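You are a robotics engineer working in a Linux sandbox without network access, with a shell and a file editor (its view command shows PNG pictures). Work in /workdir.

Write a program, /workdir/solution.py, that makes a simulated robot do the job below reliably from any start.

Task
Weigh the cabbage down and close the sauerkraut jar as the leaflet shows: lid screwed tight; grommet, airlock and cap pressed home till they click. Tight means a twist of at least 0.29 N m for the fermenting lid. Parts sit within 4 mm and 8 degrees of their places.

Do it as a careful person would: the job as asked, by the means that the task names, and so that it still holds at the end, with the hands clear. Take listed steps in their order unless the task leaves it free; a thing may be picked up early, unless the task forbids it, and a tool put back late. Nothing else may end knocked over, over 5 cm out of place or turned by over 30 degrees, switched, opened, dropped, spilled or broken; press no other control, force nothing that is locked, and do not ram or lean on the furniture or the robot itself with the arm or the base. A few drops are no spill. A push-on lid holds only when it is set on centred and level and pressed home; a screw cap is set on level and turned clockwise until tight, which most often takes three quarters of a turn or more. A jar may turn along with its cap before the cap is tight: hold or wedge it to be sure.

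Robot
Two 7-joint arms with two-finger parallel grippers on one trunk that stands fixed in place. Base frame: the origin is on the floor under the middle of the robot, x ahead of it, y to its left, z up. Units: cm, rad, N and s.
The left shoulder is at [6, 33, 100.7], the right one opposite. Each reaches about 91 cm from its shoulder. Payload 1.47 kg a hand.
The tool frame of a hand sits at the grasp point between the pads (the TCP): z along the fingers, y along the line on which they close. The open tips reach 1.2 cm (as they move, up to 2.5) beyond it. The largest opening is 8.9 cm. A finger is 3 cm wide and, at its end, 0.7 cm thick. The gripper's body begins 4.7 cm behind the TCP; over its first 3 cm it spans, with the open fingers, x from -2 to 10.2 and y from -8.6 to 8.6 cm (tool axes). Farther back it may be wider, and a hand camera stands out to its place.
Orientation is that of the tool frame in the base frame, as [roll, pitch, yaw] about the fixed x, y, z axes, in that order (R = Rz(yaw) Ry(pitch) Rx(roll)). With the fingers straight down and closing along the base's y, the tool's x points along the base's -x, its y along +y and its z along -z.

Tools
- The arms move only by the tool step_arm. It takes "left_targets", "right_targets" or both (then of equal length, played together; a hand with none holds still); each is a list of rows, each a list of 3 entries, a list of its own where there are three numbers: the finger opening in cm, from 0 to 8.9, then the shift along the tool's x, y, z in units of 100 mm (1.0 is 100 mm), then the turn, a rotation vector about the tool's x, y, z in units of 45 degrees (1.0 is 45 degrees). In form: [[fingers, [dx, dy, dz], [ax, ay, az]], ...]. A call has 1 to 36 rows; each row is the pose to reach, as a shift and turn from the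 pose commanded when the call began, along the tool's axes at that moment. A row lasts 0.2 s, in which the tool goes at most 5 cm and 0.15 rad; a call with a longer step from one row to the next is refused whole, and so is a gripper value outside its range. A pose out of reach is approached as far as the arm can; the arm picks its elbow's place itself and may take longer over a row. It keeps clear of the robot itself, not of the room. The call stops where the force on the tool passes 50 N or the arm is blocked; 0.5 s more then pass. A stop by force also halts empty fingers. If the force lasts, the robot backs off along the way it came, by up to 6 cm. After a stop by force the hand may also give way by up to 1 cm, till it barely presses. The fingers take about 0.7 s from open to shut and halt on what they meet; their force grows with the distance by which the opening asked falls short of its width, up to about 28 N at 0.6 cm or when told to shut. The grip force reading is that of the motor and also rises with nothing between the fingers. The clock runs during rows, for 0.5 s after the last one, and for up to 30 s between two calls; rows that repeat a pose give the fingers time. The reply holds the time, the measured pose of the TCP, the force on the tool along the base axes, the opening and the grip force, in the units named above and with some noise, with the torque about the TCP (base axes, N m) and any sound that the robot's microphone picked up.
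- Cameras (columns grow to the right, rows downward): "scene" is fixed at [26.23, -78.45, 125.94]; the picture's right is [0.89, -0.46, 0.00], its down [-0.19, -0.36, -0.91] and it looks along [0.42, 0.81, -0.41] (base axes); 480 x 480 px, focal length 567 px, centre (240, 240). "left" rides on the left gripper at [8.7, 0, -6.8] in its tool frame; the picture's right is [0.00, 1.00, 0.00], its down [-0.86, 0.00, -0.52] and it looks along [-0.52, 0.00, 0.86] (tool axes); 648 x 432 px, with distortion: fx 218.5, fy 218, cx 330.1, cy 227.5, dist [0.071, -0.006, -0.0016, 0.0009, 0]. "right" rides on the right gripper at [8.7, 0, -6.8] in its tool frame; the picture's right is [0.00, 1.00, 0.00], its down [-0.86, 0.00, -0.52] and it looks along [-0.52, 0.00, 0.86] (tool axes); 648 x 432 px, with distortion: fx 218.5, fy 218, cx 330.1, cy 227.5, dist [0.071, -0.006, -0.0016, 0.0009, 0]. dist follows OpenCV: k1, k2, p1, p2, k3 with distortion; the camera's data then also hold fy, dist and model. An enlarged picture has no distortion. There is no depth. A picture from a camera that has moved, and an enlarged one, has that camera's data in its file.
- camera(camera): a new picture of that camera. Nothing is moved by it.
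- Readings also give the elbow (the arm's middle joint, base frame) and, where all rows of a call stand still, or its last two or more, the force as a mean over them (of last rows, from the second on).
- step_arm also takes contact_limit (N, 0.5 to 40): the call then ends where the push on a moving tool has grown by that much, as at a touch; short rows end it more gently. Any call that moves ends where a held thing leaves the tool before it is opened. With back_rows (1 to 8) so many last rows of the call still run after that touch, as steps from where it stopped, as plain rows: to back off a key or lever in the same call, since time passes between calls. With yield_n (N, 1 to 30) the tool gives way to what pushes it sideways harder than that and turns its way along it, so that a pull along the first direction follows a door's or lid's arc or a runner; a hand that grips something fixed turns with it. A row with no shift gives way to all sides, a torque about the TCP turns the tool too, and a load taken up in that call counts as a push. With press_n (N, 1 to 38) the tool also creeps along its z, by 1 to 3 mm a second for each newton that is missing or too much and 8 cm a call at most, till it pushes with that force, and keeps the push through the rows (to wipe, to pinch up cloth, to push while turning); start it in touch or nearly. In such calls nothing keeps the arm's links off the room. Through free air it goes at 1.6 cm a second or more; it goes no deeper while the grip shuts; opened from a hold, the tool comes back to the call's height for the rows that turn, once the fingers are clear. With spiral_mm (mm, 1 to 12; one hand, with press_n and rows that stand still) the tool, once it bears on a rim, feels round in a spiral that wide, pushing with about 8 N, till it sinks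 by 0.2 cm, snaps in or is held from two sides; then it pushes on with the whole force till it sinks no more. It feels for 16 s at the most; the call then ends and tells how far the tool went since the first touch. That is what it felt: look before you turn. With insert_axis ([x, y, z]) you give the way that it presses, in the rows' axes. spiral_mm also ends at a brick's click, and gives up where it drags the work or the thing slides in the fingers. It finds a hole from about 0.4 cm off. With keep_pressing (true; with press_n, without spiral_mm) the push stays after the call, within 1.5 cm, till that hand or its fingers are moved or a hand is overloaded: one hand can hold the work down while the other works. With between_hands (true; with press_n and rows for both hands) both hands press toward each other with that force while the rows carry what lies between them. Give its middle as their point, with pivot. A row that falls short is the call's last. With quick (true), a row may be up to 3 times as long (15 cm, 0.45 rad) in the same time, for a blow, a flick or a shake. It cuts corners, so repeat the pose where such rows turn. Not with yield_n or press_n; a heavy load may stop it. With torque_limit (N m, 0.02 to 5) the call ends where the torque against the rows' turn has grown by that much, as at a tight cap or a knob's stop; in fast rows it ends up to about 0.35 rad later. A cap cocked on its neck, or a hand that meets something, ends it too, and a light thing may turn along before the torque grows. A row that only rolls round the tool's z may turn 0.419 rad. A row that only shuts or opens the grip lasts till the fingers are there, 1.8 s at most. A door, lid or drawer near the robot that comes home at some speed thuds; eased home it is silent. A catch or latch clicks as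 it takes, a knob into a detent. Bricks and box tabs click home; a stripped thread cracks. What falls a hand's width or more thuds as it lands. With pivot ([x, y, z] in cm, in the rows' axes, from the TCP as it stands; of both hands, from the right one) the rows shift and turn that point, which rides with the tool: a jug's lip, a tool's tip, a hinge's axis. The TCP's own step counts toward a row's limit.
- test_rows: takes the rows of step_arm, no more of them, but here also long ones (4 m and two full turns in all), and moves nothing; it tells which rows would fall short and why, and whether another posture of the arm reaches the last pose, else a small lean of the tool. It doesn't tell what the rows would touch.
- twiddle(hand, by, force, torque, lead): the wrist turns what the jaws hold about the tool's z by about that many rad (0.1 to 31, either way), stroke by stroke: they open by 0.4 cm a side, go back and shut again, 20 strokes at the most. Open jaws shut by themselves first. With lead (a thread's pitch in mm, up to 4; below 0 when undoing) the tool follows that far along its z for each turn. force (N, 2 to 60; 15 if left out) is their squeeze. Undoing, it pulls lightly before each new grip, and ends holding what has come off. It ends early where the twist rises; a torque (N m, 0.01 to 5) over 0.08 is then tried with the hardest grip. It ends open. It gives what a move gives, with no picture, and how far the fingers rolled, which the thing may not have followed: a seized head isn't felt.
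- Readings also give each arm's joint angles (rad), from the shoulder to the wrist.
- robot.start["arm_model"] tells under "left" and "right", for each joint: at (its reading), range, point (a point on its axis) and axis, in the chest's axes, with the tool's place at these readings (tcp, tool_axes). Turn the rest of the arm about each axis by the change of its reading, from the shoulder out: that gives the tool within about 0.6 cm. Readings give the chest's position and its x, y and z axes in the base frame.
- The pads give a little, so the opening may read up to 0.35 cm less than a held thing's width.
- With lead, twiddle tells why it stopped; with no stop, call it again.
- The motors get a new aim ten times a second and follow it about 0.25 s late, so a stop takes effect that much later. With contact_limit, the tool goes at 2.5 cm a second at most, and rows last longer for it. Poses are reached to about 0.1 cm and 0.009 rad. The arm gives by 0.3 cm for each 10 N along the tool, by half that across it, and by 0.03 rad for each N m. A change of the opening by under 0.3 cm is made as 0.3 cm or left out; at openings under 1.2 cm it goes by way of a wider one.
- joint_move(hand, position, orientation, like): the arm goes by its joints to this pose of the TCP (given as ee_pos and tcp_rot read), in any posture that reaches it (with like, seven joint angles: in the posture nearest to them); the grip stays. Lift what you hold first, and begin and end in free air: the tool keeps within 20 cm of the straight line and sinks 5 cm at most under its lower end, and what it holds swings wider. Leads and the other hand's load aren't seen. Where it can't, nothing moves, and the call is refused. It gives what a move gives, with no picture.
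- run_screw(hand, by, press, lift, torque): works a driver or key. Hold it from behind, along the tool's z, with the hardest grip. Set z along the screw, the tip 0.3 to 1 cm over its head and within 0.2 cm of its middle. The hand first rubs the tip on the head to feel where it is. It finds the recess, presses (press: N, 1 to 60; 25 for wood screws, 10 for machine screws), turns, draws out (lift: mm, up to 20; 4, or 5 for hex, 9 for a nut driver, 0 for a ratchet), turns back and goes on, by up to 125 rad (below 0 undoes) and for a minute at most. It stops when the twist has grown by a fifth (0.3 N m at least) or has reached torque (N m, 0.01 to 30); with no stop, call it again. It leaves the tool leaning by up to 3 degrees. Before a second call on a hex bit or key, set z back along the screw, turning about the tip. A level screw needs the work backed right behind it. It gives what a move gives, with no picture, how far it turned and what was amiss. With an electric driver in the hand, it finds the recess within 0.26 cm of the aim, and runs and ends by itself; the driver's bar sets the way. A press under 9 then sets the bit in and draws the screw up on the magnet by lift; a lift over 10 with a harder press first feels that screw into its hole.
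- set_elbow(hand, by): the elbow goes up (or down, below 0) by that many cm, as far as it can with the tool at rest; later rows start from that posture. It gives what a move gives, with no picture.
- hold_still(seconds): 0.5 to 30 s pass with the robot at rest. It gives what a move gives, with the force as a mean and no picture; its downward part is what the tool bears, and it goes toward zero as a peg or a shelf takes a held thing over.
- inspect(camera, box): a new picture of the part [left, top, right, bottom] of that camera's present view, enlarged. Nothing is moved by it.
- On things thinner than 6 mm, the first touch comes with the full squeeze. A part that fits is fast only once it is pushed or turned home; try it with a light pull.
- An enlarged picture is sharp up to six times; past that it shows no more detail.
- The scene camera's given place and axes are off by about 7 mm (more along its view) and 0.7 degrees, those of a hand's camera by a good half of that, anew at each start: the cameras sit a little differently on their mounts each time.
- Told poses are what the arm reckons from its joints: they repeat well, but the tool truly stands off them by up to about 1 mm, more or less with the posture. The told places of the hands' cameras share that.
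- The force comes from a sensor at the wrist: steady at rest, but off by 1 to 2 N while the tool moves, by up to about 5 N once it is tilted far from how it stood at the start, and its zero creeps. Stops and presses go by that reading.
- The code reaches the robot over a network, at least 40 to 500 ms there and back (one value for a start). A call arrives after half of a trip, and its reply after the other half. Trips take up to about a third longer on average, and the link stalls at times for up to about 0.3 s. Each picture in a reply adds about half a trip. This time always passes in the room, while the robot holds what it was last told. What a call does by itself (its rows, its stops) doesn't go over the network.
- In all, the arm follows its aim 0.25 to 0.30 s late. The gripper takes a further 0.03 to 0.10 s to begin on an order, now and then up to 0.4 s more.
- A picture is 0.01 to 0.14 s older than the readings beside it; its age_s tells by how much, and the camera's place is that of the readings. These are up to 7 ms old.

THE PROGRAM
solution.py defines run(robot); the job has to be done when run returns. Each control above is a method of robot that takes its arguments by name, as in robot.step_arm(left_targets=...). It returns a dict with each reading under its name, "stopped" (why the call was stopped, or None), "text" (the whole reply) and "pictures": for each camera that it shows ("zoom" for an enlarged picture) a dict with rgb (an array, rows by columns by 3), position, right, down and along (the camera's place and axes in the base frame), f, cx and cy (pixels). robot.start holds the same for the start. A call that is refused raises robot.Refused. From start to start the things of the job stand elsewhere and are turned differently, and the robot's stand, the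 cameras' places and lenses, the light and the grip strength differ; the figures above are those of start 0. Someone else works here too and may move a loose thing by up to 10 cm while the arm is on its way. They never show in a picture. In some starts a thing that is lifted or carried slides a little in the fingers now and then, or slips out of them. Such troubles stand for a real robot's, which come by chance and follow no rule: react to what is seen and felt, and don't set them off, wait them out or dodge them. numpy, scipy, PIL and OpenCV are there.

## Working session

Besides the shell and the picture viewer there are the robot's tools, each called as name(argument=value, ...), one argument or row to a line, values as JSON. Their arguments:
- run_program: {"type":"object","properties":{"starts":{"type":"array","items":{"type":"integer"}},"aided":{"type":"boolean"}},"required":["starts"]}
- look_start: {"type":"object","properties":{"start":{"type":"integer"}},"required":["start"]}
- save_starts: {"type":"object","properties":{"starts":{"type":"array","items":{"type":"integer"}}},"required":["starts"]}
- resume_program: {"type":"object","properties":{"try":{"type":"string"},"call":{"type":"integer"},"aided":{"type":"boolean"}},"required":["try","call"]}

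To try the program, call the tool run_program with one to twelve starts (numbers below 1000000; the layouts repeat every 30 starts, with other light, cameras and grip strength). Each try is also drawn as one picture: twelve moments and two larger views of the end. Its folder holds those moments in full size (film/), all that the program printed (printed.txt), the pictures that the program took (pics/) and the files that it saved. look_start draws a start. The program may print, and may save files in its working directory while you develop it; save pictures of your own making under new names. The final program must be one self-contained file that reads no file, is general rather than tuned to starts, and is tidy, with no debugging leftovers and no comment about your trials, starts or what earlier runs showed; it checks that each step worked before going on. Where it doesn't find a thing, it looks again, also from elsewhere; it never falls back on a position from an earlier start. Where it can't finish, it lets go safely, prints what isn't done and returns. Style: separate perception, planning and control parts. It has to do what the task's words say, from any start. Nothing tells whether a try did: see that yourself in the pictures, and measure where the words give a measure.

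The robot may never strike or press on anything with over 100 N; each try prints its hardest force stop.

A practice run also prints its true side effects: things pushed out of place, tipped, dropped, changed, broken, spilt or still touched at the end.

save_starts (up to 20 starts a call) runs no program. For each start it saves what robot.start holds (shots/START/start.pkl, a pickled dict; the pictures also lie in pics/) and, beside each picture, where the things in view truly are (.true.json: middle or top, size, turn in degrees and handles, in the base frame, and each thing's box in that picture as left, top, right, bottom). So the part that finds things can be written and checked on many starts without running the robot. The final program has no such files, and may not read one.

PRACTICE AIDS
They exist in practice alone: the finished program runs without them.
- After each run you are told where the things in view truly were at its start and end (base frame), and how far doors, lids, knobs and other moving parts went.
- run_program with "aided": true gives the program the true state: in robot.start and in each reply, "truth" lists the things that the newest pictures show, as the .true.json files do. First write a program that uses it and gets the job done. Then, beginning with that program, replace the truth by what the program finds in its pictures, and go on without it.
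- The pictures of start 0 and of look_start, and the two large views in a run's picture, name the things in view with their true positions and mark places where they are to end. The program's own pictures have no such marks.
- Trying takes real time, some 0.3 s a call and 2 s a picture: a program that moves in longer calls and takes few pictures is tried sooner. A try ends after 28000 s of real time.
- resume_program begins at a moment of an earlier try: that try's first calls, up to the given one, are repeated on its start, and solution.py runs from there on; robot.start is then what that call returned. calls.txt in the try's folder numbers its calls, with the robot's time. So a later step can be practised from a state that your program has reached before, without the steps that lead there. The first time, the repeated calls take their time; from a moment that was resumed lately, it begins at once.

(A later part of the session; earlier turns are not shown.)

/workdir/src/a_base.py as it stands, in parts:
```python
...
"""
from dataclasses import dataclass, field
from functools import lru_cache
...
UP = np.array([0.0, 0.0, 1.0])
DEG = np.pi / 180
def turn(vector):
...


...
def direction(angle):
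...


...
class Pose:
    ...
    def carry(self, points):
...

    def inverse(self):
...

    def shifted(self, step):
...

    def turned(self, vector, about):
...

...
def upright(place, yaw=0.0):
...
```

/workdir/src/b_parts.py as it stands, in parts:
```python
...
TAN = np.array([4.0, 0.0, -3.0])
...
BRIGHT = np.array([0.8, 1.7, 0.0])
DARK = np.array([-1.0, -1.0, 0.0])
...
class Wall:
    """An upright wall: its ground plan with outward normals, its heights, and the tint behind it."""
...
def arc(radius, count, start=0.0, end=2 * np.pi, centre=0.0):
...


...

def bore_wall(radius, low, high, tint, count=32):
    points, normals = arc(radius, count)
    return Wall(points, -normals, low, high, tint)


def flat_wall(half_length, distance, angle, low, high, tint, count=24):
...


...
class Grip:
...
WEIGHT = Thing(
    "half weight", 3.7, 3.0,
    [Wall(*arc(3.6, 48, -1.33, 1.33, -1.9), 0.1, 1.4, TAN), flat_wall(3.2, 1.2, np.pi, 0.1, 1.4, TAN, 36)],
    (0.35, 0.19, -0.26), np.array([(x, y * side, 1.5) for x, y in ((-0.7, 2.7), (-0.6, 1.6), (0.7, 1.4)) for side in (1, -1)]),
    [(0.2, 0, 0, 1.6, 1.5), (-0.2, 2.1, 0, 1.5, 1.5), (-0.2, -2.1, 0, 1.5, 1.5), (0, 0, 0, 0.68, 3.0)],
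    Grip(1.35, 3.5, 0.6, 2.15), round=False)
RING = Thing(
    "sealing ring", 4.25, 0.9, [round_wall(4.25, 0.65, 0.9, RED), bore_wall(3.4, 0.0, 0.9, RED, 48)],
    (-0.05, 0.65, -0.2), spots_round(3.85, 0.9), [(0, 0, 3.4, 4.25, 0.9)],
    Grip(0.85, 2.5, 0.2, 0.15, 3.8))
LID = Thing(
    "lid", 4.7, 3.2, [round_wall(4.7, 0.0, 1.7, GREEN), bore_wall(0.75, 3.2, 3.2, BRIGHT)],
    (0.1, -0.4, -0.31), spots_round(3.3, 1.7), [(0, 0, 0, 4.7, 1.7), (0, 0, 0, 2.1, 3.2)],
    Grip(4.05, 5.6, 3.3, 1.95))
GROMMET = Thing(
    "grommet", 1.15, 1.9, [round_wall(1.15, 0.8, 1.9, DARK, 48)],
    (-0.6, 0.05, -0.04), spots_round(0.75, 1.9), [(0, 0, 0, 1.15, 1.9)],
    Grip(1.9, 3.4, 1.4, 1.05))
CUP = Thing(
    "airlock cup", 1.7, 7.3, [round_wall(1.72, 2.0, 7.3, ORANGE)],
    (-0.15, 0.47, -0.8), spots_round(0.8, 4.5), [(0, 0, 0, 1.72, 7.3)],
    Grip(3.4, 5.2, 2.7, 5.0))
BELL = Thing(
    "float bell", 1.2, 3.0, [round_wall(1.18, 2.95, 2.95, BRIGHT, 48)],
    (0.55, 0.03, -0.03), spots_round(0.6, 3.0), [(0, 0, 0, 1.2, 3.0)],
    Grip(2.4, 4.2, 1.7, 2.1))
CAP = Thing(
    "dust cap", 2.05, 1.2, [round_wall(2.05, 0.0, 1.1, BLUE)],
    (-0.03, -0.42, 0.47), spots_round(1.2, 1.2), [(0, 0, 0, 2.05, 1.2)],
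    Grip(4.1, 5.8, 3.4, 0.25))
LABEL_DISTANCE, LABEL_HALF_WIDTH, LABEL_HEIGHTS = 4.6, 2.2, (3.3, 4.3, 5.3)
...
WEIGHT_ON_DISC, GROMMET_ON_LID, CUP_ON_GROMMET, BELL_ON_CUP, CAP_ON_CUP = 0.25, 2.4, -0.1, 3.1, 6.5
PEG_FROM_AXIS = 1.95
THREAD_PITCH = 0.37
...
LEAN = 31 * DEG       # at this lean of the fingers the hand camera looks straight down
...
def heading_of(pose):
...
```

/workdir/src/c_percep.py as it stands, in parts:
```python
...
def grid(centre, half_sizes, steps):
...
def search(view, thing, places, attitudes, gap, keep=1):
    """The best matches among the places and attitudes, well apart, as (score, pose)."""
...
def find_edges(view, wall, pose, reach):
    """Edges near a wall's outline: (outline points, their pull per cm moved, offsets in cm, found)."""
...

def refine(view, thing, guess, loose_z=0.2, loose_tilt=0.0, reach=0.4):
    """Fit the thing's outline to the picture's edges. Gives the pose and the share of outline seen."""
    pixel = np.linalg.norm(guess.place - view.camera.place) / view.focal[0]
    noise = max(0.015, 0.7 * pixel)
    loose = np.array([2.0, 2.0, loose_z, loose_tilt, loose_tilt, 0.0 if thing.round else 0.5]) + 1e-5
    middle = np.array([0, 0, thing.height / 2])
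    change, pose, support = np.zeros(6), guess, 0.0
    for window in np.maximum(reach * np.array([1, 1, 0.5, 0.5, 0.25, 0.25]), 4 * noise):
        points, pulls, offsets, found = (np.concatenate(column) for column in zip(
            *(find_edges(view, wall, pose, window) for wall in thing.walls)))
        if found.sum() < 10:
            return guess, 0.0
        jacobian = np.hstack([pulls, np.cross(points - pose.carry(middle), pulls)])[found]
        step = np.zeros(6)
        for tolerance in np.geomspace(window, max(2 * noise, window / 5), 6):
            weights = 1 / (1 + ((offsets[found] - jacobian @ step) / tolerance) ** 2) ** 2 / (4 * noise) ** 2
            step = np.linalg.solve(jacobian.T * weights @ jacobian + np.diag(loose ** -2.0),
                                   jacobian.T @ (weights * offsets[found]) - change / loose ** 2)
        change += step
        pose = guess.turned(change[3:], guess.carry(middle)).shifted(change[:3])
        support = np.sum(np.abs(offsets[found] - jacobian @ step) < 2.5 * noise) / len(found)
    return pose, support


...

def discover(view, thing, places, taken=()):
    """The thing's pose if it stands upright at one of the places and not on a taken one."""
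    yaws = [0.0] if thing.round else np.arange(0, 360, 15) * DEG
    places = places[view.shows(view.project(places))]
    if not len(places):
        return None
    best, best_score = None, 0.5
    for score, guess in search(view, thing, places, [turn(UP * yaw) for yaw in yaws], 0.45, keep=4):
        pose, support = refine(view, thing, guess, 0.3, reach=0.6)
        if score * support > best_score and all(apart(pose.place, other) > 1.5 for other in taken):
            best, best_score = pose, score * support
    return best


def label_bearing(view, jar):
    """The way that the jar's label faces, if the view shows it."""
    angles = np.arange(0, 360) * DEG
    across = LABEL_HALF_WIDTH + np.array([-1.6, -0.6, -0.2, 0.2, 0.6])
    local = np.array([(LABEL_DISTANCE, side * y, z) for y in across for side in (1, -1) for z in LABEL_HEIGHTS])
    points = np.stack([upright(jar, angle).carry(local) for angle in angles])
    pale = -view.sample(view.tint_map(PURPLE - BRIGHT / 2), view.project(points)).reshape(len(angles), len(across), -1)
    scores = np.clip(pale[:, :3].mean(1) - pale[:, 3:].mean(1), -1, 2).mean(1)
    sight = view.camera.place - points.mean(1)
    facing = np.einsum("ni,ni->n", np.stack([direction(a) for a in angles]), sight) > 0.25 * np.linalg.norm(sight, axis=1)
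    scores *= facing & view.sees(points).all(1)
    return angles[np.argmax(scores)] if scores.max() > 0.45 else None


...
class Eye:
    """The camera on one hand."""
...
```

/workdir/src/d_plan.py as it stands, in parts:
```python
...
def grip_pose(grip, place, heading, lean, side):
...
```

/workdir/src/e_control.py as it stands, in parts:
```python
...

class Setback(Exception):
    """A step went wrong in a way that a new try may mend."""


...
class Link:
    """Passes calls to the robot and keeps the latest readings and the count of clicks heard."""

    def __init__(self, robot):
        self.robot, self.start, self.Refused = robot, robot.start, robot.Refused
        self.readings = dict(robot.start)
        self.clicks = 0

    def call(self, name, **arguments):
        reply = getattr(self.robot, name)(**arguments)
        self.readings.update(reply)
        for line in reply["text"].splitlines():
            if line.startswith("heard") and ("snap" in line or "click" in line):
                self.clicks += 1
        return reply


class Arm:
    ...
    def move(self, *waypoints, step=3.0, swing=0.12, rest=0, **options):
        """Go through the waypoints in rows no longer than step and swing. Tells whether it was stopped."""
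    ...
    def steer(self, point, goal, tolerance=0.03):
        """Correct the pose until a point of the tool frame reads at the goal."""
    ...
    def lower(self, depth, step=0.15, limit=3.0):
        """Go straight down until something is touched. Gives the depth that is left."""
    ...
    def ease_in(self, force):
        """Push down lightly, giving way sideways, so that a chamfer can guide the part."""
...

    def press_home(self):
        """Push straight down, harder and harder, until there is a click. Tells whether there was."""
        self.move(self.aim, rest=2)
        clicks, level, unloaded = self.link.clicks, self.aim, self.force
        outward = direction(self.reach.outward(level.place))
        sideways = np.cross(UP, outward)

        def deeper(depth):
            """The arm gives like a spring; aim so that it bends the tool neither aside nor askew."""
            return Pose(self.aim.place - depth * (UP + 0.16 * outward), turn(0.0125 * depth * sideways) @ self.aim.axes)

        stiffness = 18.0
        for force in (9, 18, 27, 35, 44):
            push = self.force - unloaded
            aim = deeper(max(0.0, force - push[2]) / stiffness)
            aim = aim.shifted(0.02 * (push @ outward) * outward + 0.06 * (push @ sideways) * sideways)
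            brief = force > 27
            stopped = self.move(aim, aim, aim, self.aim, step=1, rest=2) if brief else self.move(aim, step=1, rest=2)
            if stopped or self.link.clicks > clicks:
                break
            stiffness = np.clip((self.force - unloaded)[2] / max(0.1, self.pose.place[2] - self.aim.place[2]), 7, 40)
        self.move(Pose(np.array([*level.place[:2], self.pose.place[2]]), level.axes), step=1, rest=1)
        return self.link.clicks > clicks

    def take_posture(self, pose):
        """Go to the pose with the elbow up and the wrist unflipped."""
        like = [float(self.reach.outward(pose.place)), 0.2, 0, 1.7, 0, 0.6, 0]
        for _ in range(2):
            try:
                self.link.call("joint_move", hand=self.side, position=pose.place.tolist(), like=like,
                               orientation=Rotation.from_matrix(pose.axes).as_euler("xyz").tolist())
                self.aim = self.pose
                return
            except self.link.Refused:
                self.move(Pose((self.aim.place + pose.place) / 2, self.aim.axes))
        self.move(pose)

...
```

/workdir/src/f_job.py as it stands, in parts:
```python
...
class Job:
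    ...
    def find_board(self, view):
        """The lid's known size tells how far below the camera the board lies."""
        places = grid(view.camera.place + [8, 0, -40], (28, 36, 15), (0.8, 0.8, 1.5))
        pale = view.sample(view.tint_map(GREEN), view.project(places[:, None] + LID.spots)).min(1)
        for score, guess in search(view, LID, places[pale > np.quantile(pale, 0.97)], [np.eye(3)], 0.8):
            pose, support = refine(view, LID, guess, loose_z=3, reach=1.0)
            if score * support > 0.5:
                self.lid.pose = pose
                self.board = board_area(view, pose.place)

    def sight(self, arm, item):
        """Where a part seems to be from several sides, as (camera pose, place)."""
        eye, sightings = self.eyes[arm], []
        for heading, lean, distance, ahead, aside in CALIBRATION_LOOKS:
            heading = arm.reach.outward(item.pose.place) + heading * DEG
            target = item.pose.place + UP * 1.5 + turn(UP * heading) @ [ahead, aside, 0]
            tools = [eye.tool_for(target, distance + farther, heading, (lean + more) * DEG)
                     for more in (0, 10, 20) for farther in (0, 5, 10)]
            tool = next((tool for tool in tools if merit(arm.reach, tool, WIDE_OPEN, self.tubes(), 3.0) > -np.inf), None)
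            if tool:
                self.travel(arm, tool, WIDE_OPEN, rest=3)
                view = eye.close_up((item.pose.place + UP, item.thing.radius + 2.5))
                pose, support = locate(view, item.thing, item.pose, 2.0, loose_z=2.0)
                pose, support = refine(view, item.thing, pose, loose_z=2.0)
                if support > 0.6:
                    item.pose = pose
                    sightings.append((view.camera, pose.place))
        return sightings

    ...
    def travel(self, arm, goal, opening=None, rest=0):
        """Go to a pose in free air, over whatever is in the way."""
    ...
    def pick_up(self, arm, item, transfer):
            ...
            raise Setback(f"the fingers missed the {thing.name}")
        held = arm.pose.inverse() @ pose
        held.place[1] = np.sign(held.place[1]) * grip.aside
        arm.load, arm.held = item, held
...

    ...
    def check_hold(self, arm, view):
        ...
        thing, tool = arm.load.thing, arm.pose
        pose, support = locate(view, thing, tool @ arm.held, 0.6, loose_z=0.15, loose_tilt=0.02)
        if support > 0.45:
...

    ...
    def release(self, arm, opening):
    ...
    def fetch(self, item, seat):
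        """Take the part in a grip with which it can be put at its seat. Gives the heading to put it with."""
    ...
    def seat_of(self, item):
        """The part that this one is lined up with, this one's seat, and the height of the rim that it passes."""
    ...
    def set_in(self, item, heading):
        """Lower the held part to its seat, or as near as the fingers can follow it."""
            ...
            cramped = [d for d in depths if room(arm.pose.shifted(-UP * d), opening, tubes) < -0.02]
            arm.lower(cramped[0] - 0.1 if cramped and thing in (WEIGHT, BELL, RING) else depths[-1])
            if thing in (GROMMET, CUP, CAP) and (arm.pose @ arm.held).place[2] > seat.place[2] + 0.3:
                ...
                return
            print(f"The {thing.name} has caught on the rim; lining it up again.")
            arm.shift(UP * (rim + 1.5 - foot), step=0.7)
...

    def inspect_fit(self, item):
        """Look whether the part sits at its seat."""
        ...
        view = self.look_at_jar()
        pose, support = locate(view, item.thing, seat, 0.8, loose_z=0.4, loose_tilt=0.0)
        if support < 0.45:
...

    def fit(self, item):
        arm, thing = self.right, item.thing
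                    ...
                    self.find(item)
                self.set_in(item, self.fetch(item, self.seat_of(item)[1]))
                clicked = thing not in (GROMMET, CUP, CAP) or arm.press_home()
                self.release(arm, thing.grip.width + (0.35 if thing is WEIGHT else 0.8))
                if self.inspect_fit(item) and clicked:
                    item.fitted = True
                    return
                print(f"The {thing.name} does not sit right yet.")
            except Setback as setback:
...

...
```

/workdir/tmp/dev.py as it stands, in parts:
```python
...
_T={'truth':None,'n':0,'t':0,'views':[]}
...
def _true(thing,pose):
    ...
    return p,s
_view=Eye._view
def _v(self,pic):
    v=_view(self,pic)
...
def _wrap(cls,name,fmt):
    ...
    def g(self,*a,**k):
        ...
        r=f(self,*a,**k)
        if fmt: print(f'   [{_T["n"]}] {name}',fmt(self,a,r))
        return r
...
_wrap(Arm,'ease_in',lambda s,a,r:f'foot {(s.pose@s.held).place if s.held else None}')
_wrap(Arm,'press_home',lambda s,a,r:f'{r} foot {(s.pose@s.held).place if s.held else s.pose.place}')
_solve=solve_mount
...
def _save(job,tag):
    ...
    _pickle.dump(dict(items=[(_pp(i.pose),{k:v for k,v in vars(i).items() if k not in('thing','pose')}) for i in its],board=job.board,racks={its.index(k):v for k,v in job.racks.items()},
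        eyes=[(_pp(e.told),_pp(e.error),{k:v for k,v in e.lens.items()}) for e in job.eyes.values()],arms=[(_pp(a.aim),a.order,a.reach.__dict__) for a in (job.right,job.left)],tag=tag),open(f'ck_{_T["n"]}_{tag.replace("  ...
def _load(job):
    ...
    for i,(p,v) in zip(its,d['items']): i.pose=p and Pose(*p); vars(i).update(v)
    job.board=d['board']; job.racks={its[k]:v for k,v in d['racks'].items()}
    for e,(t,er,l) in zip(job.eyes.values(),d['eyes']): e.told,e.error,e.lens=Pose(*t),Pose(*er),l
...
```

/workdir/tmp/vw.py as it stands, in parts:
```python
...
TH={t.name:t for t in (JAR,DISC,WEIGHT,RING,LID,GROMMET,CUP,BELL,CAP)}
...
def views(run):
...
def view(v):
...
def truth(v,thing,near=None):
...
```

```bash
cd /workdir; python3 - <<'EOF'
def sub(f,a,b):
    s=open(f).read(); assert s.count(a)==1,(f,a,s.count(a)); open(f,'w').write(s.replace(a,b))
def between(f,a,b,new):
    s=open(f).read(); i=s.index(a); j=s.index(b,i); open(f,'w').write(s[:i]+new+s[j:])
P='src/b_parts.py'
sub(P,"[Wall(*arc(3.6, 48, -1.33, 1.33, -1.9), 0.1, 1.4, TAN), flat_wall(3.2, 1.2, np.pi, 0.1, 1.4, TAN, 36)]","[Wall(*arc(3.5, 48, -1.33, 1.33, -1.83), 0.1, 1.4, TAN), flat_wall(3.2, 1.18, np.pi, 0.1, 1.4, TAN, 36)]")
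sub(P,"PEG_FROM_AXIS = 1.95","PEG_FROM_AXIS = 1.9")
sub(P,'''def bore_wall(''','''def oval_wall(half_length, half_width, low, high, tint, count=48):
    points, normals = arc(1.0, count)
    normals = normals / [half_length, half_width, 1]
    return Wall(points * [half_length, half_width, 0], normals / np.linalg.norm(normals, axis=1)[:, None], low, high, tint)


def bore_wall(''')
sub(P,'''LABEL_DISTANCE,''','''# In the fingers the grommet is squashed, and the bell's top lies in the hand's shadow.
IN_HAND = {GROMMET: replace(GROMMET, walls=[oval_wall(1.12, 0.88, 0.8, 1.9, DARK)]),
           BELL: replace(BELL, walls=[Wall(*arc(1.2, 24, -1.0, 1.0), 0.0, 3.0, BRIGHT)])}
CLICKING = (GROMMET, CUP, CAP)

LABEL_DISTANCE,''')
sub('src/a_base.py','dataclass, field','dataclass, field, replace')

C='src/c_percep.py'
between(C,'def refine(','def discover(','''def slack(z, tilt=0.0, side=2.0, yaw=0.0):
    """How far a fit may move from its guess: in height, across the level direction `yaw`, and tilting along it."""
    frame = np.kron(np.eye(2), turn(UP * yaw))
    return frame @ np.diag((np.array([2.0, side, z, 0.0, tilt, 0.5]) + 1e-5) ** -2.0) @ frame.T


def refine(view, thing, guess, prior, reach=0.4):
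    """Fit the thing's outline to the picture's edges. Gives the pose and the share of outline seen."""
    pixel = np.linalg.norm(guess.place - view.camera.place) / view.focal[0]
    noise = max(0.015, 0.7 * pixel)
    prior = prior + np.diag([0, 0, 0, 0, 0, 1e10 * thing.round])
    middle = np.array([0, 0, thing.height / 2])
    change, pose, support = np.zeros(6), guess, 0.0
    for window in np.maximum(reach * np.array([1, 1, 0.5, 0.5, 0.25, 0.25]), 4 * noise):
        points, pulls, offsets, found = (np.concatenate(column) for column in zip(
            *(find_edges(view, wall, pose, window) for wall in thing.walls)))
        if found.sum() < 10:
            return guess, 0.0
        jacobian = np.hstack([pulls, np.cross(points - pose.carry(middle), pulls)])[found]
        step = np.zeros(6)
        for tolerance in np.geomspace(window, max(2 * noise, window / 5), 6):
            weights = 1 / (1 + ((offsets[found] - jacobian @ step) / tolerance) ** 2) ** 2 / (4 * noise) ** 2
            step = np.linalg.solve(jacobian.T * weights @ jacobian + prior,
                                   jacobian.T @ (weights * offsets[found]) - prior @ change)
        change += step
        pose = guess.turned(change[3:], guess.carry(middle)).shifted(change[:3])
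        support = np.sum(np.abs(offsets[found] - jacobian @ step) < 2.5 * noise) / len(found)
    return pose, support


def locate(view, thing, guess, doubt, loose_z=0.2):
    """The thing's pose within `doubt` cm of the guess, and the share of its outline seen."""
    step = max(0.1, doubt / 10)
    yaws = [0.0] if thing.round else np.arange(-20, 21, 4) * DEG
    matches = search(view, thing, grid(guess.place, (doubt, doubt, 0), step),
                     [turn(UP * yaw) @ guess.axes for yaw in yaws], 1.5 * step)
    if not matches:
        return guess, 0.0
    return refine(view, thing, matches[0][1], slack(loose_z), 2.5 * step)


def locate_held(view, thing, guess, heading):
    """The same for a thing between the fingers, which can slide along their faces but not across."""
    shape = IN_HAND.get(thing, thing)
    prior = slack(0.2 if shape is thing else 0.02, 0.02, 0.04, heading)
    return max((refine(view, shape, guess, prior, reach) for reach in (0.15, 0.5)), key=lambda fit: fit[1])


''')
sub(C,"refine(view, thing, guess, 0.3, reach=0.6)","refine(view, thing, guess, slack(0.3), reach=0.6)")
J='src/f_job.py'
sub(J,"refine(view, LID, guess, loose_z=3, reach=1.0)","refine(view, LID, guess, slack(3.0), reach=1.0)")
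sub(J,"refine(view, item.thing, pose, loose_z=2.0)","refine(view, item.thing, pose, slack(2.0))")
sub(J,"pose, support = locate(view, thing, tool @ arm.held, 0.6, loose_z=0.15, loose_tilt=0.02)","pose, support = locate_held(view, thing, tool @ arm.held, heading_of(tool))")
sub(J,"0.8, loose_z=0.4, loose_tilt=0.0)","0.8, loose_z=0.4)")
sub(J,"        held = arm.pose.inverse() @ pose\n","        held = arm.pose.inverse() @ upright(pose.place, heading_of(arm.pose) if thing.round else pose.yaw)\n")
between(J,"            arm.lower(cramped[0]","            print(f\"The {thing.name} has caught",'''            left = arm.lower(cramped[0] - 0.1 if cramped and thing in (WEIGHT, BELL, RING) else depths[-1])
            if thing in (GROMMET, CUP) and (arm.pose @ arm.held).place[2] > seat.place[2] + 0.3:
                arm.ease_in(6)
            foot = (arm.pose @ arm.held).place[2]
            if foot < seat.place[2] + 0.3 or left < 0.15:
                return
''')
sub(J,'''                self.set_in(item, self.fetch(item, self.seat_of(item)[1]))
                clicked = thing not in (GROMMET, CUP, CAP) or arm.press_home()
                self.release(arm, thing.grip.width + (0.35 if thing is WEIGHT else 0.8))
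                if self.inspect_fit(item) and clicked:
''','''                self.set_in(item, self.fetch(item, self.seat_of(item)[1]))
                wanted = CLICKING.index(thing) + 1 if thing in CLICKING else 0
                if self.link.latched < wanted:
                    arm.press_home()
                self.release(arm, thing.grip.width + (0.35 if thing is WEIGHT else 0.8))
                if self.inspect_fit(item) and self.press_on_top(item, wanted):
''')
sub(J,'''    def fit(self, item):''','''    def press_on_top(self, item, wanted):
        """Press with the fingertips until that many joints have clicked home. Tells whether they have."""
        arm = self.right
        for _ in range(3):
            if self.link.latched >= wanted:
                break
            opening = 2.7 if item.thing is CUP else 0.8
            top = item.pose.place + UP * item.thing.height
            outward = arm.reach.outward(top)
            tool = grip_pose(Grip(opening, opening, opening, 0.0), top + 0.1 * direction(outward), outward, LEAN, 1)
            self.travel(arm, tool.shifted(UP * 0.8), opening, rest=2)
            arm.steer(np.zeros(3), tool.place + UP * 0.8)
            arm.lower(1.3)
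            arm.press_home()
            arm.move(tool.shifted(UP * 2), step=0.7)
        return self.link.latched >= wanted

    def fit(self, item):''')

E='src/e_control.py'
sub(E,'''the count of clicks heard."""''','''the count of joints heard to click home."""''')
sub(E,"        self.clicks = 0\n","        self.latched = 0\n")
sub(E,'''            if line.startswith("heard") and ("snap" in line or "click" in line):
                self.clicks += 1
''','''            if line.startswith("heard"):
                self.latched = max(0, self.latched + line.count("snap") + line.count("click") - line.count("pop"))
''')
between(E,"    def press_home(self):","    def take_posture",'''    def press_home(self):
        """Push straight down, harder and harder, until there is a click; then ease off to a light push."""
        self.move(self.aim, rest=2)
        latched, unloaded = self.link.latched, self.force
        outward = direction(self.reach.outward(self.aim.place))
        sideways = np.cross(UP, outward)

        def deeper(depth):
            """The arm gives like a spring; aim so that it bends the tool neither aside nor askew."""
            return Pose(self.aim.place - depth * (UP + 0.16 * outward), turn(0.0125 * depth * sideways) @ self.aim.axes)

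        def lag():
            return self.pose.place[2] - self.aim.place[2]

        stiffness = 18.0
        for force in STEADY_PUSHES + BRIEF_PUSHES:
            push = self.force - unloaded
            aim = deeper(max(0.0, force - push[2]) / stiffness)
            aim = aim.shifted(0.02 * (push @ outward) * outward + 0.06 * (push @ sideways) * sideways)
            rows = [aim] if force in STEADY_PUSHES else [aim] * 4 + [self.aim]
            if self.move(*rows, step=1, rest=2) or self.link.latched > latched:
                break
            if force in STEADY_PUSHES:
                stiffness = np.clip((self.force - unloaded)[2] / max(0.1, lag()), 7, 40)
        if lag() > 0.6:
            self.move(deeper(0.6 - lag()), step=0.6, rest=1)

''')
sub(E,'''class Setback(Exception):''','''STEADY_PUSHES, BRIEF_PUSHES = (9, 19), (27, 33, 39, 45)


class Setback(Exception):''')
D='tmp/dev.py'
sub(D,"_view=Eye._view\n",'''_lh=locate_held
def locate_held(view,thing,guess,*a):
    p,s=_lh(view,thing,guess,*a)
    print(f'   [{_T["n"]}] HELD        {thing.name[-7:]:7s} {p.place} s {s:.2f} d {p.place-guess.place} tilt {p.tilt/DEG:.1f}'+(f' yaw {p.yaw/DEG:.1f}' if not thing.round else ''),_true(thing,p))
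    return p,s
_view=Eye._view
''')
sub(D,"        if fmt: print(f'   [{_T[\"n\"]}] {name}',fmt(self,a,r))","        if fmt and fmt(self,a,r): print(f'   [{_T[\"n\"]}] {name}',fmt(self,a,r))")
sub(D,"lambda s,a,r:f'{r} foot {(s.pose@s.held).place if s.held else s.pose.place}'","lambda s,a,r:f'latched {s.link.latched} foot {(s.pose@s.held).place if s.held else s.pose.place}'")
sub(D,",tag=tag)",",tag=tag,latched=job.link.latched)")
sub(D,"job.board=d['board'];","job.link.latched=d['latched']; job.board=d['board'];")
EOF
tmp/mk.sh dev; cat > tmp/t5.py <<'EOF'
exec(open('/workdir/tmp/vw.py').read())
V=views('027')
for n,v in V.items():
    if not v['held']: continue
    th=TH[v['held'][0]]; w=view(v); T=truth(v,th); tool=Pose(*v['tool']); g=tool@Pose(*v['held'][1:])
    if th.round: g=upright(g.place,heading_of(tool))
    p,s=locate_held(w,th,g,heading_of(tool)); print(n,th.name,'guess',g.place-T.place,'fit',p.place-T.place,'%.2f'%s,'' if th.round else (p.yaw-T.yaw)/DEG)
EOF
python3 tmp/t5.py
```

```text
1539 solution.py
37 press disc guess [ 0.04  0.   -0.04] fit [ 0.03  0.   -0.06] 0.99 
60 half weight guess [-0.01 -0.05 -0.1 ] fit [-0.04 -0.06 -0.21] 0.97 -0.031822994582681216
82 half weight guess [ 0.13 -0.05 -0.03] fit [ 0.16 -0.05  0.09] 1.00 -0.35955930980441186
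97 half weight guess [-0.09 -0.02 -0.08] fit [-0.01 -0.01 -0.12] 0.89 0.49862054650300214
116 sealing ring guess [ 0.03 -0.01 -0.02] fit [ 0.02  0.02 -0.09] 1.00 
125 sealing ring guess [ 0.01 -0.02  0.02] fit [ 0.01 -0.03 -0.02] 0.99 
144 lid guess [ 0.05 -0.08 -0.04] fit [ 0.05 -0.06 -0.1 ] 0.84 
215 grommet guess [-0.01 -0.03 -0.09] fit [ 0.01 -0.   -0.09] 1.00 
227 grommet guess [ 0.14 -0.14 -0.04] fit [ 0.11 -0.16 -0.04] 0.65 
256 airlock cup guess [ 0.06 -0.02 -0.03] fit [ 0.06 -0.   -0.  ] 1.00 
282 float bell guess [ 0.1  -0.03  0.04] fit [ 0.07 -0.02  0.04] 1.00 
298 dust cap guess [0.06 0.03 0.05] fit [ 0.05  0.04 -0.04] 0.98 
311 dust cap guess [ 0.04  0.01 -0.1 ] fit [ 0.02 -0.   -0.1 ] 0.97 
```

run_program(
  starts=[0,11,5,13],
  aided=true,
)

```text
start 0: the program ran to its end; ended at 595 s after 342 calls; force stops 0; side effects: none; picture: runs/029_start0/film.png
truly, at the start (base frame, cm): press disc middle [62.5, 3.5, 76.7], turned -90.0 degrees; half weight middle [62.5, 12.4, 76.5], turned -90.0 degrees; half weight middle [73.0, 12.4, 76.5], turned -90.0 degrees; sealing ring middle [62.5, -7.6, 75.4], turned -90.0 degrees; float bell middle [60.0, -29.0, 76.5], turned -90.0 degrees; fermenting lid middle [62.5, -19.8, 76.6], turned -90.0 degrees; rubber grommet middle [74.0, -25.0, 77.4], turned -90.0 degrees; airlock cup middle [74.0, -30.8, 78.9], turned -90.0 degrees; dust cap middle [66.5, -31.2, 75.6], turned -90.0 degrees
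truly, at the end (base frame, cm): press disc middle [81.5, -9.1, 85.3], turned -104.0 degrees; half weight middle [81.7, -6.9, 85.4], turned 87.0 degrees; half weight middle [81.4, -11.2, 85.4], turned -94.0 degrees; sealing ring middle [81.4, -9.1, 87.3], turned -107.0 degrees; float bell middle [81.5, -9.2, 93.1], turned -117.0 degrees; fermenting lid middle [81.5, -9.0, 88.0], turned -179.0 degrees; rubber grommet middle [81.5, -9.0, 89.6], turned -51.0 degrees; airlock cup middle [81.5, -9.0, 92.2], turned -70.0 degrees; dust cap middle [81.5, -9.0, 95.5], turned -70.0 degrees; slate slab middle [73.5, -9.0, 75.7], turned -90.0 degrees; sauerkraut jar middle [81.5, -9.0, 81.3], turned -94.0 degrees
 96.44 lag 2.10
   [282] press_home latched 2 foot [81.51 -9.06 88.56]
   [286] inspect_fit ock cup [81.5  -9.09 88.56] s 1.00 d [ 0.   0.  -0.2] tilt 0.0 err [ 0.   -0.09  0.01] Ttilt 0
== fit float bell t 509.2 call 286
   [288] notice      at bell [ 59.99 -29.09  75.03] s 1.00 d [0.06 0.   0.04] tilt 0.0 err [-0.01 -0.09  0.03] Ttilt 0
   [292] pick_up     at bell [ 60.57 -29.15  75.03] s 0.31 d [ 0.58 -0.06  0.  ] tilt 0.0 err [ 0.57 -0.15  0.03] Ttilt 0
Trying again: the float bell is no longer between the fingers.
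   [295] notice      at bell [ 60.01 -29.08  75.07] s 1.00 d [0.02 0.   0.04] tilt 0.0 err [ 0.01 -0.08  0.07] Ttilt 0
   [298] pick_up     at bell [ 60.   -29.04  75.08] s 0.98 d [-0.01  0.04  0.01] tilt 0.0 err [-0.   -0.04  0.08] Ttilt 0
   [300] pick_up h 50->20 lean 31 goal [81.5  -9.09 91.66] merit 2.8 w 2.4 f 27.4 q [ 1.16 -0.56  0.34]
   [302] HELD        at bell [ 78.19 -10.51  97.67] s 1.00 d [ 0.02 -0.01  0.  ] tilt 0.2 err [-0.   -0.01  0.07] Ttilt 0
   [302] line_up     ock cup [81.52 -9.08 88.56] s 1.00 d [ 0.02  0.   -0.  ] tilt 0.0 err [ 0.02 -0.08  0.01] Ttilt 0
   [307] lower left -0.01 foot [81.55 -9.08 93.84]
   [311] inspect_fit at bell [81.55 -9.23 91.67] s 1.00 d [ 0.03 -0.15  0.01] tilt 0.0 err [ 0.05 -0.03  0.07] Ttilt 0
== fit dust cap t 549.8 call 311
   [313] notice      ust cap [ 66.46 -31.25  74.99] s 1.00 d [-0.16  0.04  0.11] tilt 0.0 err [-0.04 -0.05 -0.01] Ttilt 0
   [319] pick_up     ust cap [ 66.49 -31.28  75.  ] s 0.97 d [ 0.04 -0.03  0.01] tilt 0.0 err [-0.01 -0.08  0.  ] Ttilt 0
   [321] pick_up h 0->20 lean 31 goal [81.52 -9.08 95.06] merit 5.2 w 4.06 f 27.0 q [ 0.22 -0.93  0.06]
   [323] HELD        ust cap [ 78.17 -10.59  97.6 ] s 0.86 d [ 0.01 -0.02  0.  ] tilt 0.3 err [-0.03 -0.09  0.  ] Ttilt 0
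   [323] line_up     ock cup [81.52 -9.09 88.56] s 0.99 d [-0. -0. -0.] tilt 0.0 err [ 0.02 -0.09  0.01] Ttilt 0
      [329] ['stopped in row 12 (right hand): CONTACT'] z 98.15
   [331] lower left 0.56 foot [81.55 -9.06 95.04]
        push [-0.03  0.24  0.9 ] z 98.15 lag 0.01
        push [-0.78  0.04  4.77] z 98.13 lag 0.49
        push [ 1.52  0.12 20.1 ] z 98.11 lag 2.39
      [335] ['heard: snap'] z 97.98
        push [ 3.39  0.56 19.91] z 97.98 lag 3.22
        push [ 3.39  0.56 19.91] z 97.99 lag 1.71
   [336] press_home latched 3 foot [81.51 -9.08 94.89]
   [340] inspect_fit ust cap [81.51 -9.11 95.  ] s 1.00 d [-0.01 -0.02 -0.06] tilt 0.0 err [ 0.01 -0.11  0.1 ] Ttilt 0
The jar is closed.
cpu 16 s

start 11: the program ran to its end; ended at 576 s after 296 calls; force stops 0; side effects: none; picture: runs/029_start11/film.png
truly, at the start (base frame, cm): press disc middle [62.5, 3.5, 76.7], turned -90.0 degrees; half weight middle [62.5, 12.4, 76.5], turned -90.0 degrees; half weight middle [73.0, 12.4, 76.5], turned -90.0 degrees; sealing ring middle [62.5, -7.6, 75.4], turned -90.0 degrees; float bell middle [60.0, -29.0, 76.5], turned -90.0 degrees; fermenting lid middle [62.5, -19.8, 76.6], turned -90.0 degrees; rubber grommet middle [74.0, -25.0, 77.4], turned -90.0 degrees; airlock cup middle [74.0, -30.8, 78.9], turned -90.0 degrees; dust cap middle [66.5, -31.2, 75.6], turned -90.0 degrees; slate slab middle [73.5, -9.0, 75.7], turned -90.0 degrees; sauerkraut jar middle [81.5, -9.0, 81.3], turned -90.0 degrees
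truly, at the end (base frame, cm): press disc middle [81.5, -9.1, 85.3], turned -104.0 degrees; half weight middle [81.7, -6.9, 85.4], turned 87.0 degrees; half weight middle [81.5, -11.2, 85.4], turned -93.0 degrees; sealing ring middle [81.5, -9.1, 87.3], turned -105.0 degrees; float bell middle [81.5, -9.0, 93.1], turned -119.0 degrees; fermenting lid middle [81.5, -9.0, 88.0], turned -179.0 degrees; rubber grommet middle [81.5, -9.0, 89.6], turned -54.0 degrees; airlock cup middle [81.5, -9.0, 92.2], turned -77.0 degrees; dust cap middle [81.5, -9.0, 95.5], turned -70.0 degrees; slate slab middle [73.5, -9.0, 75.7], turned -90.0 degrees; sauerkraut jar middle [81.5, -9.0, 81.3], turned -94.0 degrees
] pick_up     at bell [ 60.71 -28.92  75.04] s 0.25 d [ 0.66  0.11 -0.  ] tilt 0.0 err [0.71 0.08 0.04] Ttilt 0
Trying again: the float bell is no longer between the fingers.
   [243] notice      at bell [ 60.08 -29.02  75.07] s 1.00 d [0.02 0.01 0.03] tilt 0.0 err [ 0.08 -0.02  0.07] Ttilt 0
   [247] pick_up     at bell [ 60.08 -28.99  75.07] s 0.94 d [0.01 0.03 0.  ] tilt 0.0 err [0.08 0.01 0.07] Ttilt 0
   [249] pick_up h 50->20 lean 31 goal [81.57 -8.99 91.64] merit 2.8 w 2.4 f 16.5 q [ 1.19 -0.73  0.38]
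   [251] HELD        at bell [ 77.69 -10.74  97.64] s 1.00 d [-0.09 -0.01 -0.  ] tilt 0.4 err [ 0.   -0.03  0.14] Ttilt 3
   [251] line_up     ock cup [81.54 -9.03 88.54] s 1.00 d [-0.03 -0.04  0.  ] tilt 0.0 err [ 0.04 -0.03 -0.01] Ttilt 0
   [257] lower left -0.07 foot [81.5  -9.01 93.69]
   [261] inspect_fit at bell [81.58 -9.01 91.75] s 1.00 d [0.04 0.02 0.11] tilt 0.0 err [ 0.08 -0.01  0.15] Ttilt 0
== fit dust cap t 517.9 call 261
   [263] notice      ust cap [ 66.56 -31.21  75.  ] s 1.00 d [-0.11  0.02  0.12] tilt 0.0 err [ 0.06 -0.01  0.  ] Ttilt 0
   [267] pick_up     ust cap [ 66.53 -31.2   75.  ] s 0.97 d [-0.03  0.01 -0.  ] tilt 0.0 err [0.03 0.   0.  ] Ttilt 0
   [269] pick_up h 0->20 lean 31 goal [81.54 -9.03 95.04] merit 5.2 w 4.08 f 18.7 q [ 0.38 -1.08  0.12]
   [271] HELD        ust cap [ 77.7  -10.79  97.56] s 0.93 d [-0.    0.01 -0.02] tilt 0.0 err [ 0.    0.01 -0.04] Ttilt 0
   [271] line_up     ock cup [81.54 -8.99 88.54] s 0.94 d [-0.    0.05 -0.  ] tilt 0.0 err [ 0.04  0.01 -0.01] Ttilt 0
      [277] ['stopped in row 6 (right hand): CONTACT'] z 98.97
   [279] lower left 1.33 foot [81.56 -8.92 95.8 ]
The dust cap has caught on the rim; lining it up again.
   [282] HELD        ust cap [ 77.59 -10.79  97.62] s 0.93 d [ 0.02  0.01 -0.01] tilt 0.2 err [-0.01  0.01  0.02] Ttilt 0
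   [282] line_up     ock cup [81.55 -9.01 88.54] s 1.00 d [ 0.01 -0.02  0.  ] tilt 0.0 err [ 0.05 -0.01 -0.01] Ttilt 0
      [284] ['stopped in row 12 (right hand): CONTACT'] z 98.22
   [286] lower left 0.56 foot [81.54 -9.03 95.04]
        push [ 0.17 -1.1   0.47] z 98.22 lag 0.01
        push [ 0.89 -0.47  4.58] z 98.19 lag 0.48
      [289] ['heard: snap'] z 98.06
        push [ 3.6  -0.04 17.7 ] z 98.06 lag 2.09
        push [ 3.6  -0.04 17.7 ] z 98.07 lag 1.60
   [290] press_home latched 3 foot [81.5  -9.02 94.9 ]
   [294] inspect_fit ust cap [81.53 -8.99 95.  ] s 1.00 d [-0.02  0.02 -0.04] tilt 0.0 err [0.03 0.01 0.1 ] Ttilt 0
The jar is closed.
cpu 15 s

start 5: the program ran to its end; ended at 608 s after 331 calls; force stops 0; side effects: none; picture: runs/029_start5/film.png
truly, at the start (base frame, cm): press disc middle [62.5, 3.5, 76.7], turned -90.0 degrees; half weight middle [62.5, 12.4, 76.5], turned -90.0 degrees; half weight middle [73.0, 12.4, 76.5], turned -90.0 degrees; sealing ring middle [62.5, -7.6, 75.4], turned -90.0 degrees; float bell middle [60.0, -29.0, 76.5], turned -90.0 degrees; fermenting lid middle [62.5, -19.8, 76.6], turned -90.0 degrees; rubber grommet middle [74.0, -25.0, 77.4], turned -90.0 degrees; airlock cup middle [74.0, -30.8, 78.9], turned -90.0 degrees; dust cap middle [66.5, -31.2, 75.6], turned -90.0 degrees; slate slab middle [73.5, -9.0, 75.7], turned -90.0 degrees
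truly, at the end (base frame, cm): press disc middle [81.6, -9.0, 85.3], turned -104.0 degrees; half weight middle [81.7, -6.9, 85.4], turned 87.0 degrees; half weight middle [81.4, -11.3, 85.4], turned -94.0 degrees; sealing ring middle [81.5, -9.0, 87.3], turned -107.0 degrees; float bell middle [81.4, -9.0, 93.1], turned -70.0 degrees; fermenting lid middle [81.5, -9.0, 88.0], turned 180.0 degrees; rubber grommet middle [81.5, -9.0, 89.6], turned -47.0 degrees; airlock cup middle [81.5, -9.0, 92.2], turned -70.0 degrees; dust cap middle [81.5, -9.0, 95.5], turned -70.0 degrees; slate slab middle [73.5, -9.0, 75.7], turned -90.0 degrees; sauerkraut jar middle [81.5, -9.0, 81.3], turned -94.0 degrees
.0 err [ 0.01  0.05 -0.2 ] Ttilt 0
      [277] ['stopped in row 18 (right hand): CONTACT'] z 96.43
   [279] lower left 0.65 foot [81.47 -8.96 88.51]
        push [0.63 0.83 0.11] z 96.43 lag 0.01
        push [1.21 1.23 3.81] z 96.41 lag 0.49
      [282] ['heard: snap'] z 96.28
        push [ 2.72  1.26 18.57] z 96.28 lag 2.39
        push [ 2.72  1.26 18.57] z 96.29 lag 1.95
   [283] press_home latched 2 foot [81.53 -8.93 88.38]
   [287] inspect_fit ock cup [81.51 -8.95 88.4 ] s 1.00 d [ 0.01  0.01 -0.06] tilt 0.0 err [ 0.01  0.05 -0.15] Ttilt 0
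== fit float bell t 532.7 call 287
   [289] notice      at bell [ 59.96 -28.96  74.92] s 1.00 d [-0.03  0.04  0.04] tilt 0.0 err [-0.04  0.04 -0.08] Ttilt 0
   [293] pick_up     at bell [ 59.99 -28.96  74.93] s 0.96 d [0.04 0.   0.01] tilt 0.0 err [-0.01  0.04 -0.07] Ttilt 0
   [295] pick_up h 0->20 lean 31 goal [81.51 -8.95 91.5 ] merit 3.0 w 2.4 f 16.1 q [-0.22  0.06 -0.07]
   [297] HELD        at bell [77.74 -9.98 97.46] s 1.00 d [-0.    0.02  0.  ] tilt 0.3 err [ 0.05  0.12 -0.14] Ttilt 0
   [297] line_up     ock cup [81.51 -8.96 88.4 ] s 1.00 d [-0.   -0.01  0.  ] tilt 0.0 err [ 0.01  0.04 -0.15] Ttilt 0
   [303] lower left 0.04 foot [81.48 -8.94 93.75]
   [307] inspect_fit at bell [81.48 -8.95 91.63] s 1.00 d [-0.03  0.    0.13] tilt 0.0 err [0.08 0.05 0.03] Ttilt 0
== fit dust cap t 567.6 call 307
   [309] notice      ust cap [ 66.42 -31.13  74.97] s 1.00 d [-0.1   0.03  0.15] tilt 0.0 err [-0.08  0.07 -0.03] Ttilt 0
   [313] pick_up     ust cap [ 66.51 -31.15  74.95] s 0.92 d [ 0.09 -0.02 -0.02] tilt 0.0 err [ 0.01  0.05 -0.05] Ttilt 0
   [315] pick_up h 0->20 lean 31 goal [81.51 -8.96 94.9 ] merit 5.2 w 4.08 f 16.6 q [-0.08  0.11 -0.03]
   [317] HELD        ust cap [ 77.71 -10.    97.44] s 0.91 d [-0.03  0.01 -0.1 ] tilt 0.4 err [ 0.01  0.09 -0.16] Ttilt 0
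   [317] line_up     ock cup [81.51 -8.95 88.4 ] s 0.99 d [0.   0.01 0.  ] tilt 0.0 err [ 0.01  0.05 -0.15] Ttilt 0
      [319] ['stopped in row 12 (right hand): CONTACT'] z 98.11
   [321] lower left 0.57 foot [81.53 -8.96 94.88]
        push [0.51 0.93 0.44] z 98.11 lag 0.01
        push [0.25 0.89 4.07] z 98.1 lag 0.50
      [324] ['heard: snap'] z 97.96
        push [ 2.07  1.27 19.54] z 97.96 lag 2.48
        push [ 2.07  1.27 19.54] z 97.95 lag 2.00
   [325] press_home latched 3 foot [81.5  -8.97 94.72]
   [329] inspect_fit ust cap [81.51 -8.97 94.8 ] s 0.97 d [-0.01 -0.02 -0.09] tilt 0.0 err [ 0.01  0.03 -0.1 ] Ttilt 0
The jar is closed.
cpu 15 s

start 13: the program ran to its end; ended at 657 s after 316 calls; force stops 0; side effects: none; picture: runs/029_start13/film.png
truly, at the start (base frame, cm): press disc middle [62.5, 3.5, 76.7], turned -90.0 degrees; half weight middle [62.5, 12.4, 76.5], turned -90.0 degrees; half weight middle [73.0, 12.4, 76.5], turned -90.0 degrees; sealing ring middle [62.5, -7.6, 75.4], turned -90.0 degrees; float bell middle [60.0, -29.0, 76.5], turned -90.0 degrees; fermenting lid middle [62.5, -19.8, 76.6], turned -90.0 degrees; rubber grommet middle [74.0, -25.0, 77.4], turned -90.0 degrees; airlock cup middle [74.0, -30.8, 78.9], turned -90.0 degrees; dust cap middle [66.5, -31.2, 75.6], turned -90.0 degrees
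truly, at the end (base frame, cm): press disc middle [81.4, -9.0, 85.3], turned -102.0 degrees; half weight middle [81.9, -6.9, 85.4], turned 79.0 degrees; half weight middle [81.3, -11.1, 85.4], turned -95.0 degrees; sealing ring middle [81.5, -9.0, 87.3], turned -106.0 degrees; float bell middle [81.6, -9.1, 93.1], turned -71.0 degrees; fermenting lid middle [81.5, -9.0, 88.0], turned -179.0 degrees; rubber grommet middle [81.5, -9.0, 89.7], turned -46.0 degrees; airlock cup middle [81.5, -9.0, 92.2], turned -71.0 degrees; dust cap middle [66.5, -31.2, 75.6], turned -90.0 degrees; slate slab middle [73.5, -9.0, 75.7], turned -90.0 degrees; sauerkraut jar middle [81.5, -9.0, 81.3], turned -94.0 degrees
] s 0.38 d [-0.21  0.05  0.1 ] tilt 0.0 err [-0.13  0.16  0.23] Ttilt 0
The float bell does not sit right yet.
   [256] notice      at bell [81.62 -9.02 91.73] s 1.00 d [ 0.04 -0.03  0.01] tilt 0.0 err [0.12 0.08 0.13] Ttilt 0
   [259] pick_up     at bell [81.68 -8.56 91.73] s 0.21 d [0.06 0.46 0.  ] tilt 0.0 err [0.18 0.54 0.13] Ttilt 0
Trying again: the float bell is no longer between the fingers.
   [262] notice      at bell [81.59 -8.98 91.73] s 1.00 d [-0.03  0.03  0.  ] tilt 0.0 err [0.09 0.12 0.13] Ttilt 0
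   [265] pick_up     at bell [81.66 -9.17 91.73] s 0.48 d [ 0.07 -0.19 -0.  ] tilt 0.0 err [ 0.16 -0.07  0.13] Ttilt 0
Trying again: the fingers missed the float bell.
   [270] notice      at bell [81.61 -9.02 91.74] s 1.00 d [ 0.02 -0.04  0.01] tilt 0.0 err [0.11 0.08 0.14] Ttilt 0
   [273] pick_up     at bell [81.67 -9.   91.74] s 0.81 d [ 0.07  0.02 -0.  ] tilt 0.0 err [0.17 0.1  0.14] Ttilt 0
Trying again: the fingers missed the float bell.
   [278] notice      at bell [81.6  -9.04 91.75] s 1.00 d [-0.   -0.01  0.01] tilt 0.0 err [0.   0.06 0.15] Ttilt 0
   [281] pick_up     at bell [81.68 -9.16 91.76] s 0.67 d [ 0.08 -0.12  0.  ] tilt 0.0 err [ 0.08 -0.06  0.16] Ttilt 0
Trying again: the fingers missed the float bell.
   [286] notice      at bell [81.57 -9.04 91.75] s 1.00 d [-0.03 -0.   -0.  ] tilt 0.0 err [-0.03  0.06  0.15] Ttilt 0
   [289] pick_up     at bell [81.65 -8.97 91.75] s 0.83 d [ 0.07  0.07 -0.  ] tilt 0.0 err [0.05 0.13 0.15] Ttilt 0
Trying again: the fingers missed the float bell.
   [294] notice      at bell [81.58 -9.01 91.75] s 1.00 d [0.01 0.03 0.  ] tilt 0.0 err [-0.02  0.09  0.15] Ttilt 0
   [299] pick_up     at bell [81.65 -9.25 91.75] s 0.52 d [ 0.07 -0.24 -0.  ] tilt 0.0 err [ 0.05 -0.15  0.15] Ttilt 0
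Trying again: the fingers missed the float bell.
   [304] notice      at bell [81.63 -9.05 91.75] s 1.00 d [ 0.05 -0.04 -0.01] tilt 0.0 err [0.03 0.05 0.15] Ttilt 0
   [307] pick_up     at bell [82.02 -9.31 91.75] s 0.19 d [ 0.39 -0.27 -0.  ] tilt 0.0 err [ 0.42 -0.21  0.15] Ttilt 0
Trying again: the float bell is no longer between the fingers.
   [310] notice      at bell [81.63 -9.05 91.75] s 1.00 d [-0. -0.  0.] tilt 0.0 err [0.03 0.05 0.15] Ttilt 0
   [313] pick_up     at bell [82.14 -8.96 91.75] s 0.33 d [0.51 0.08 0.  ] tilt 0.0 err [0.54 0.14 0.15] Ttilt 0
Trying again: the float bell is no longer between the fingers.
Not finished: the float bell could not be picked up. Not fitted: float bell, dust cap.
cpu 16 s
```

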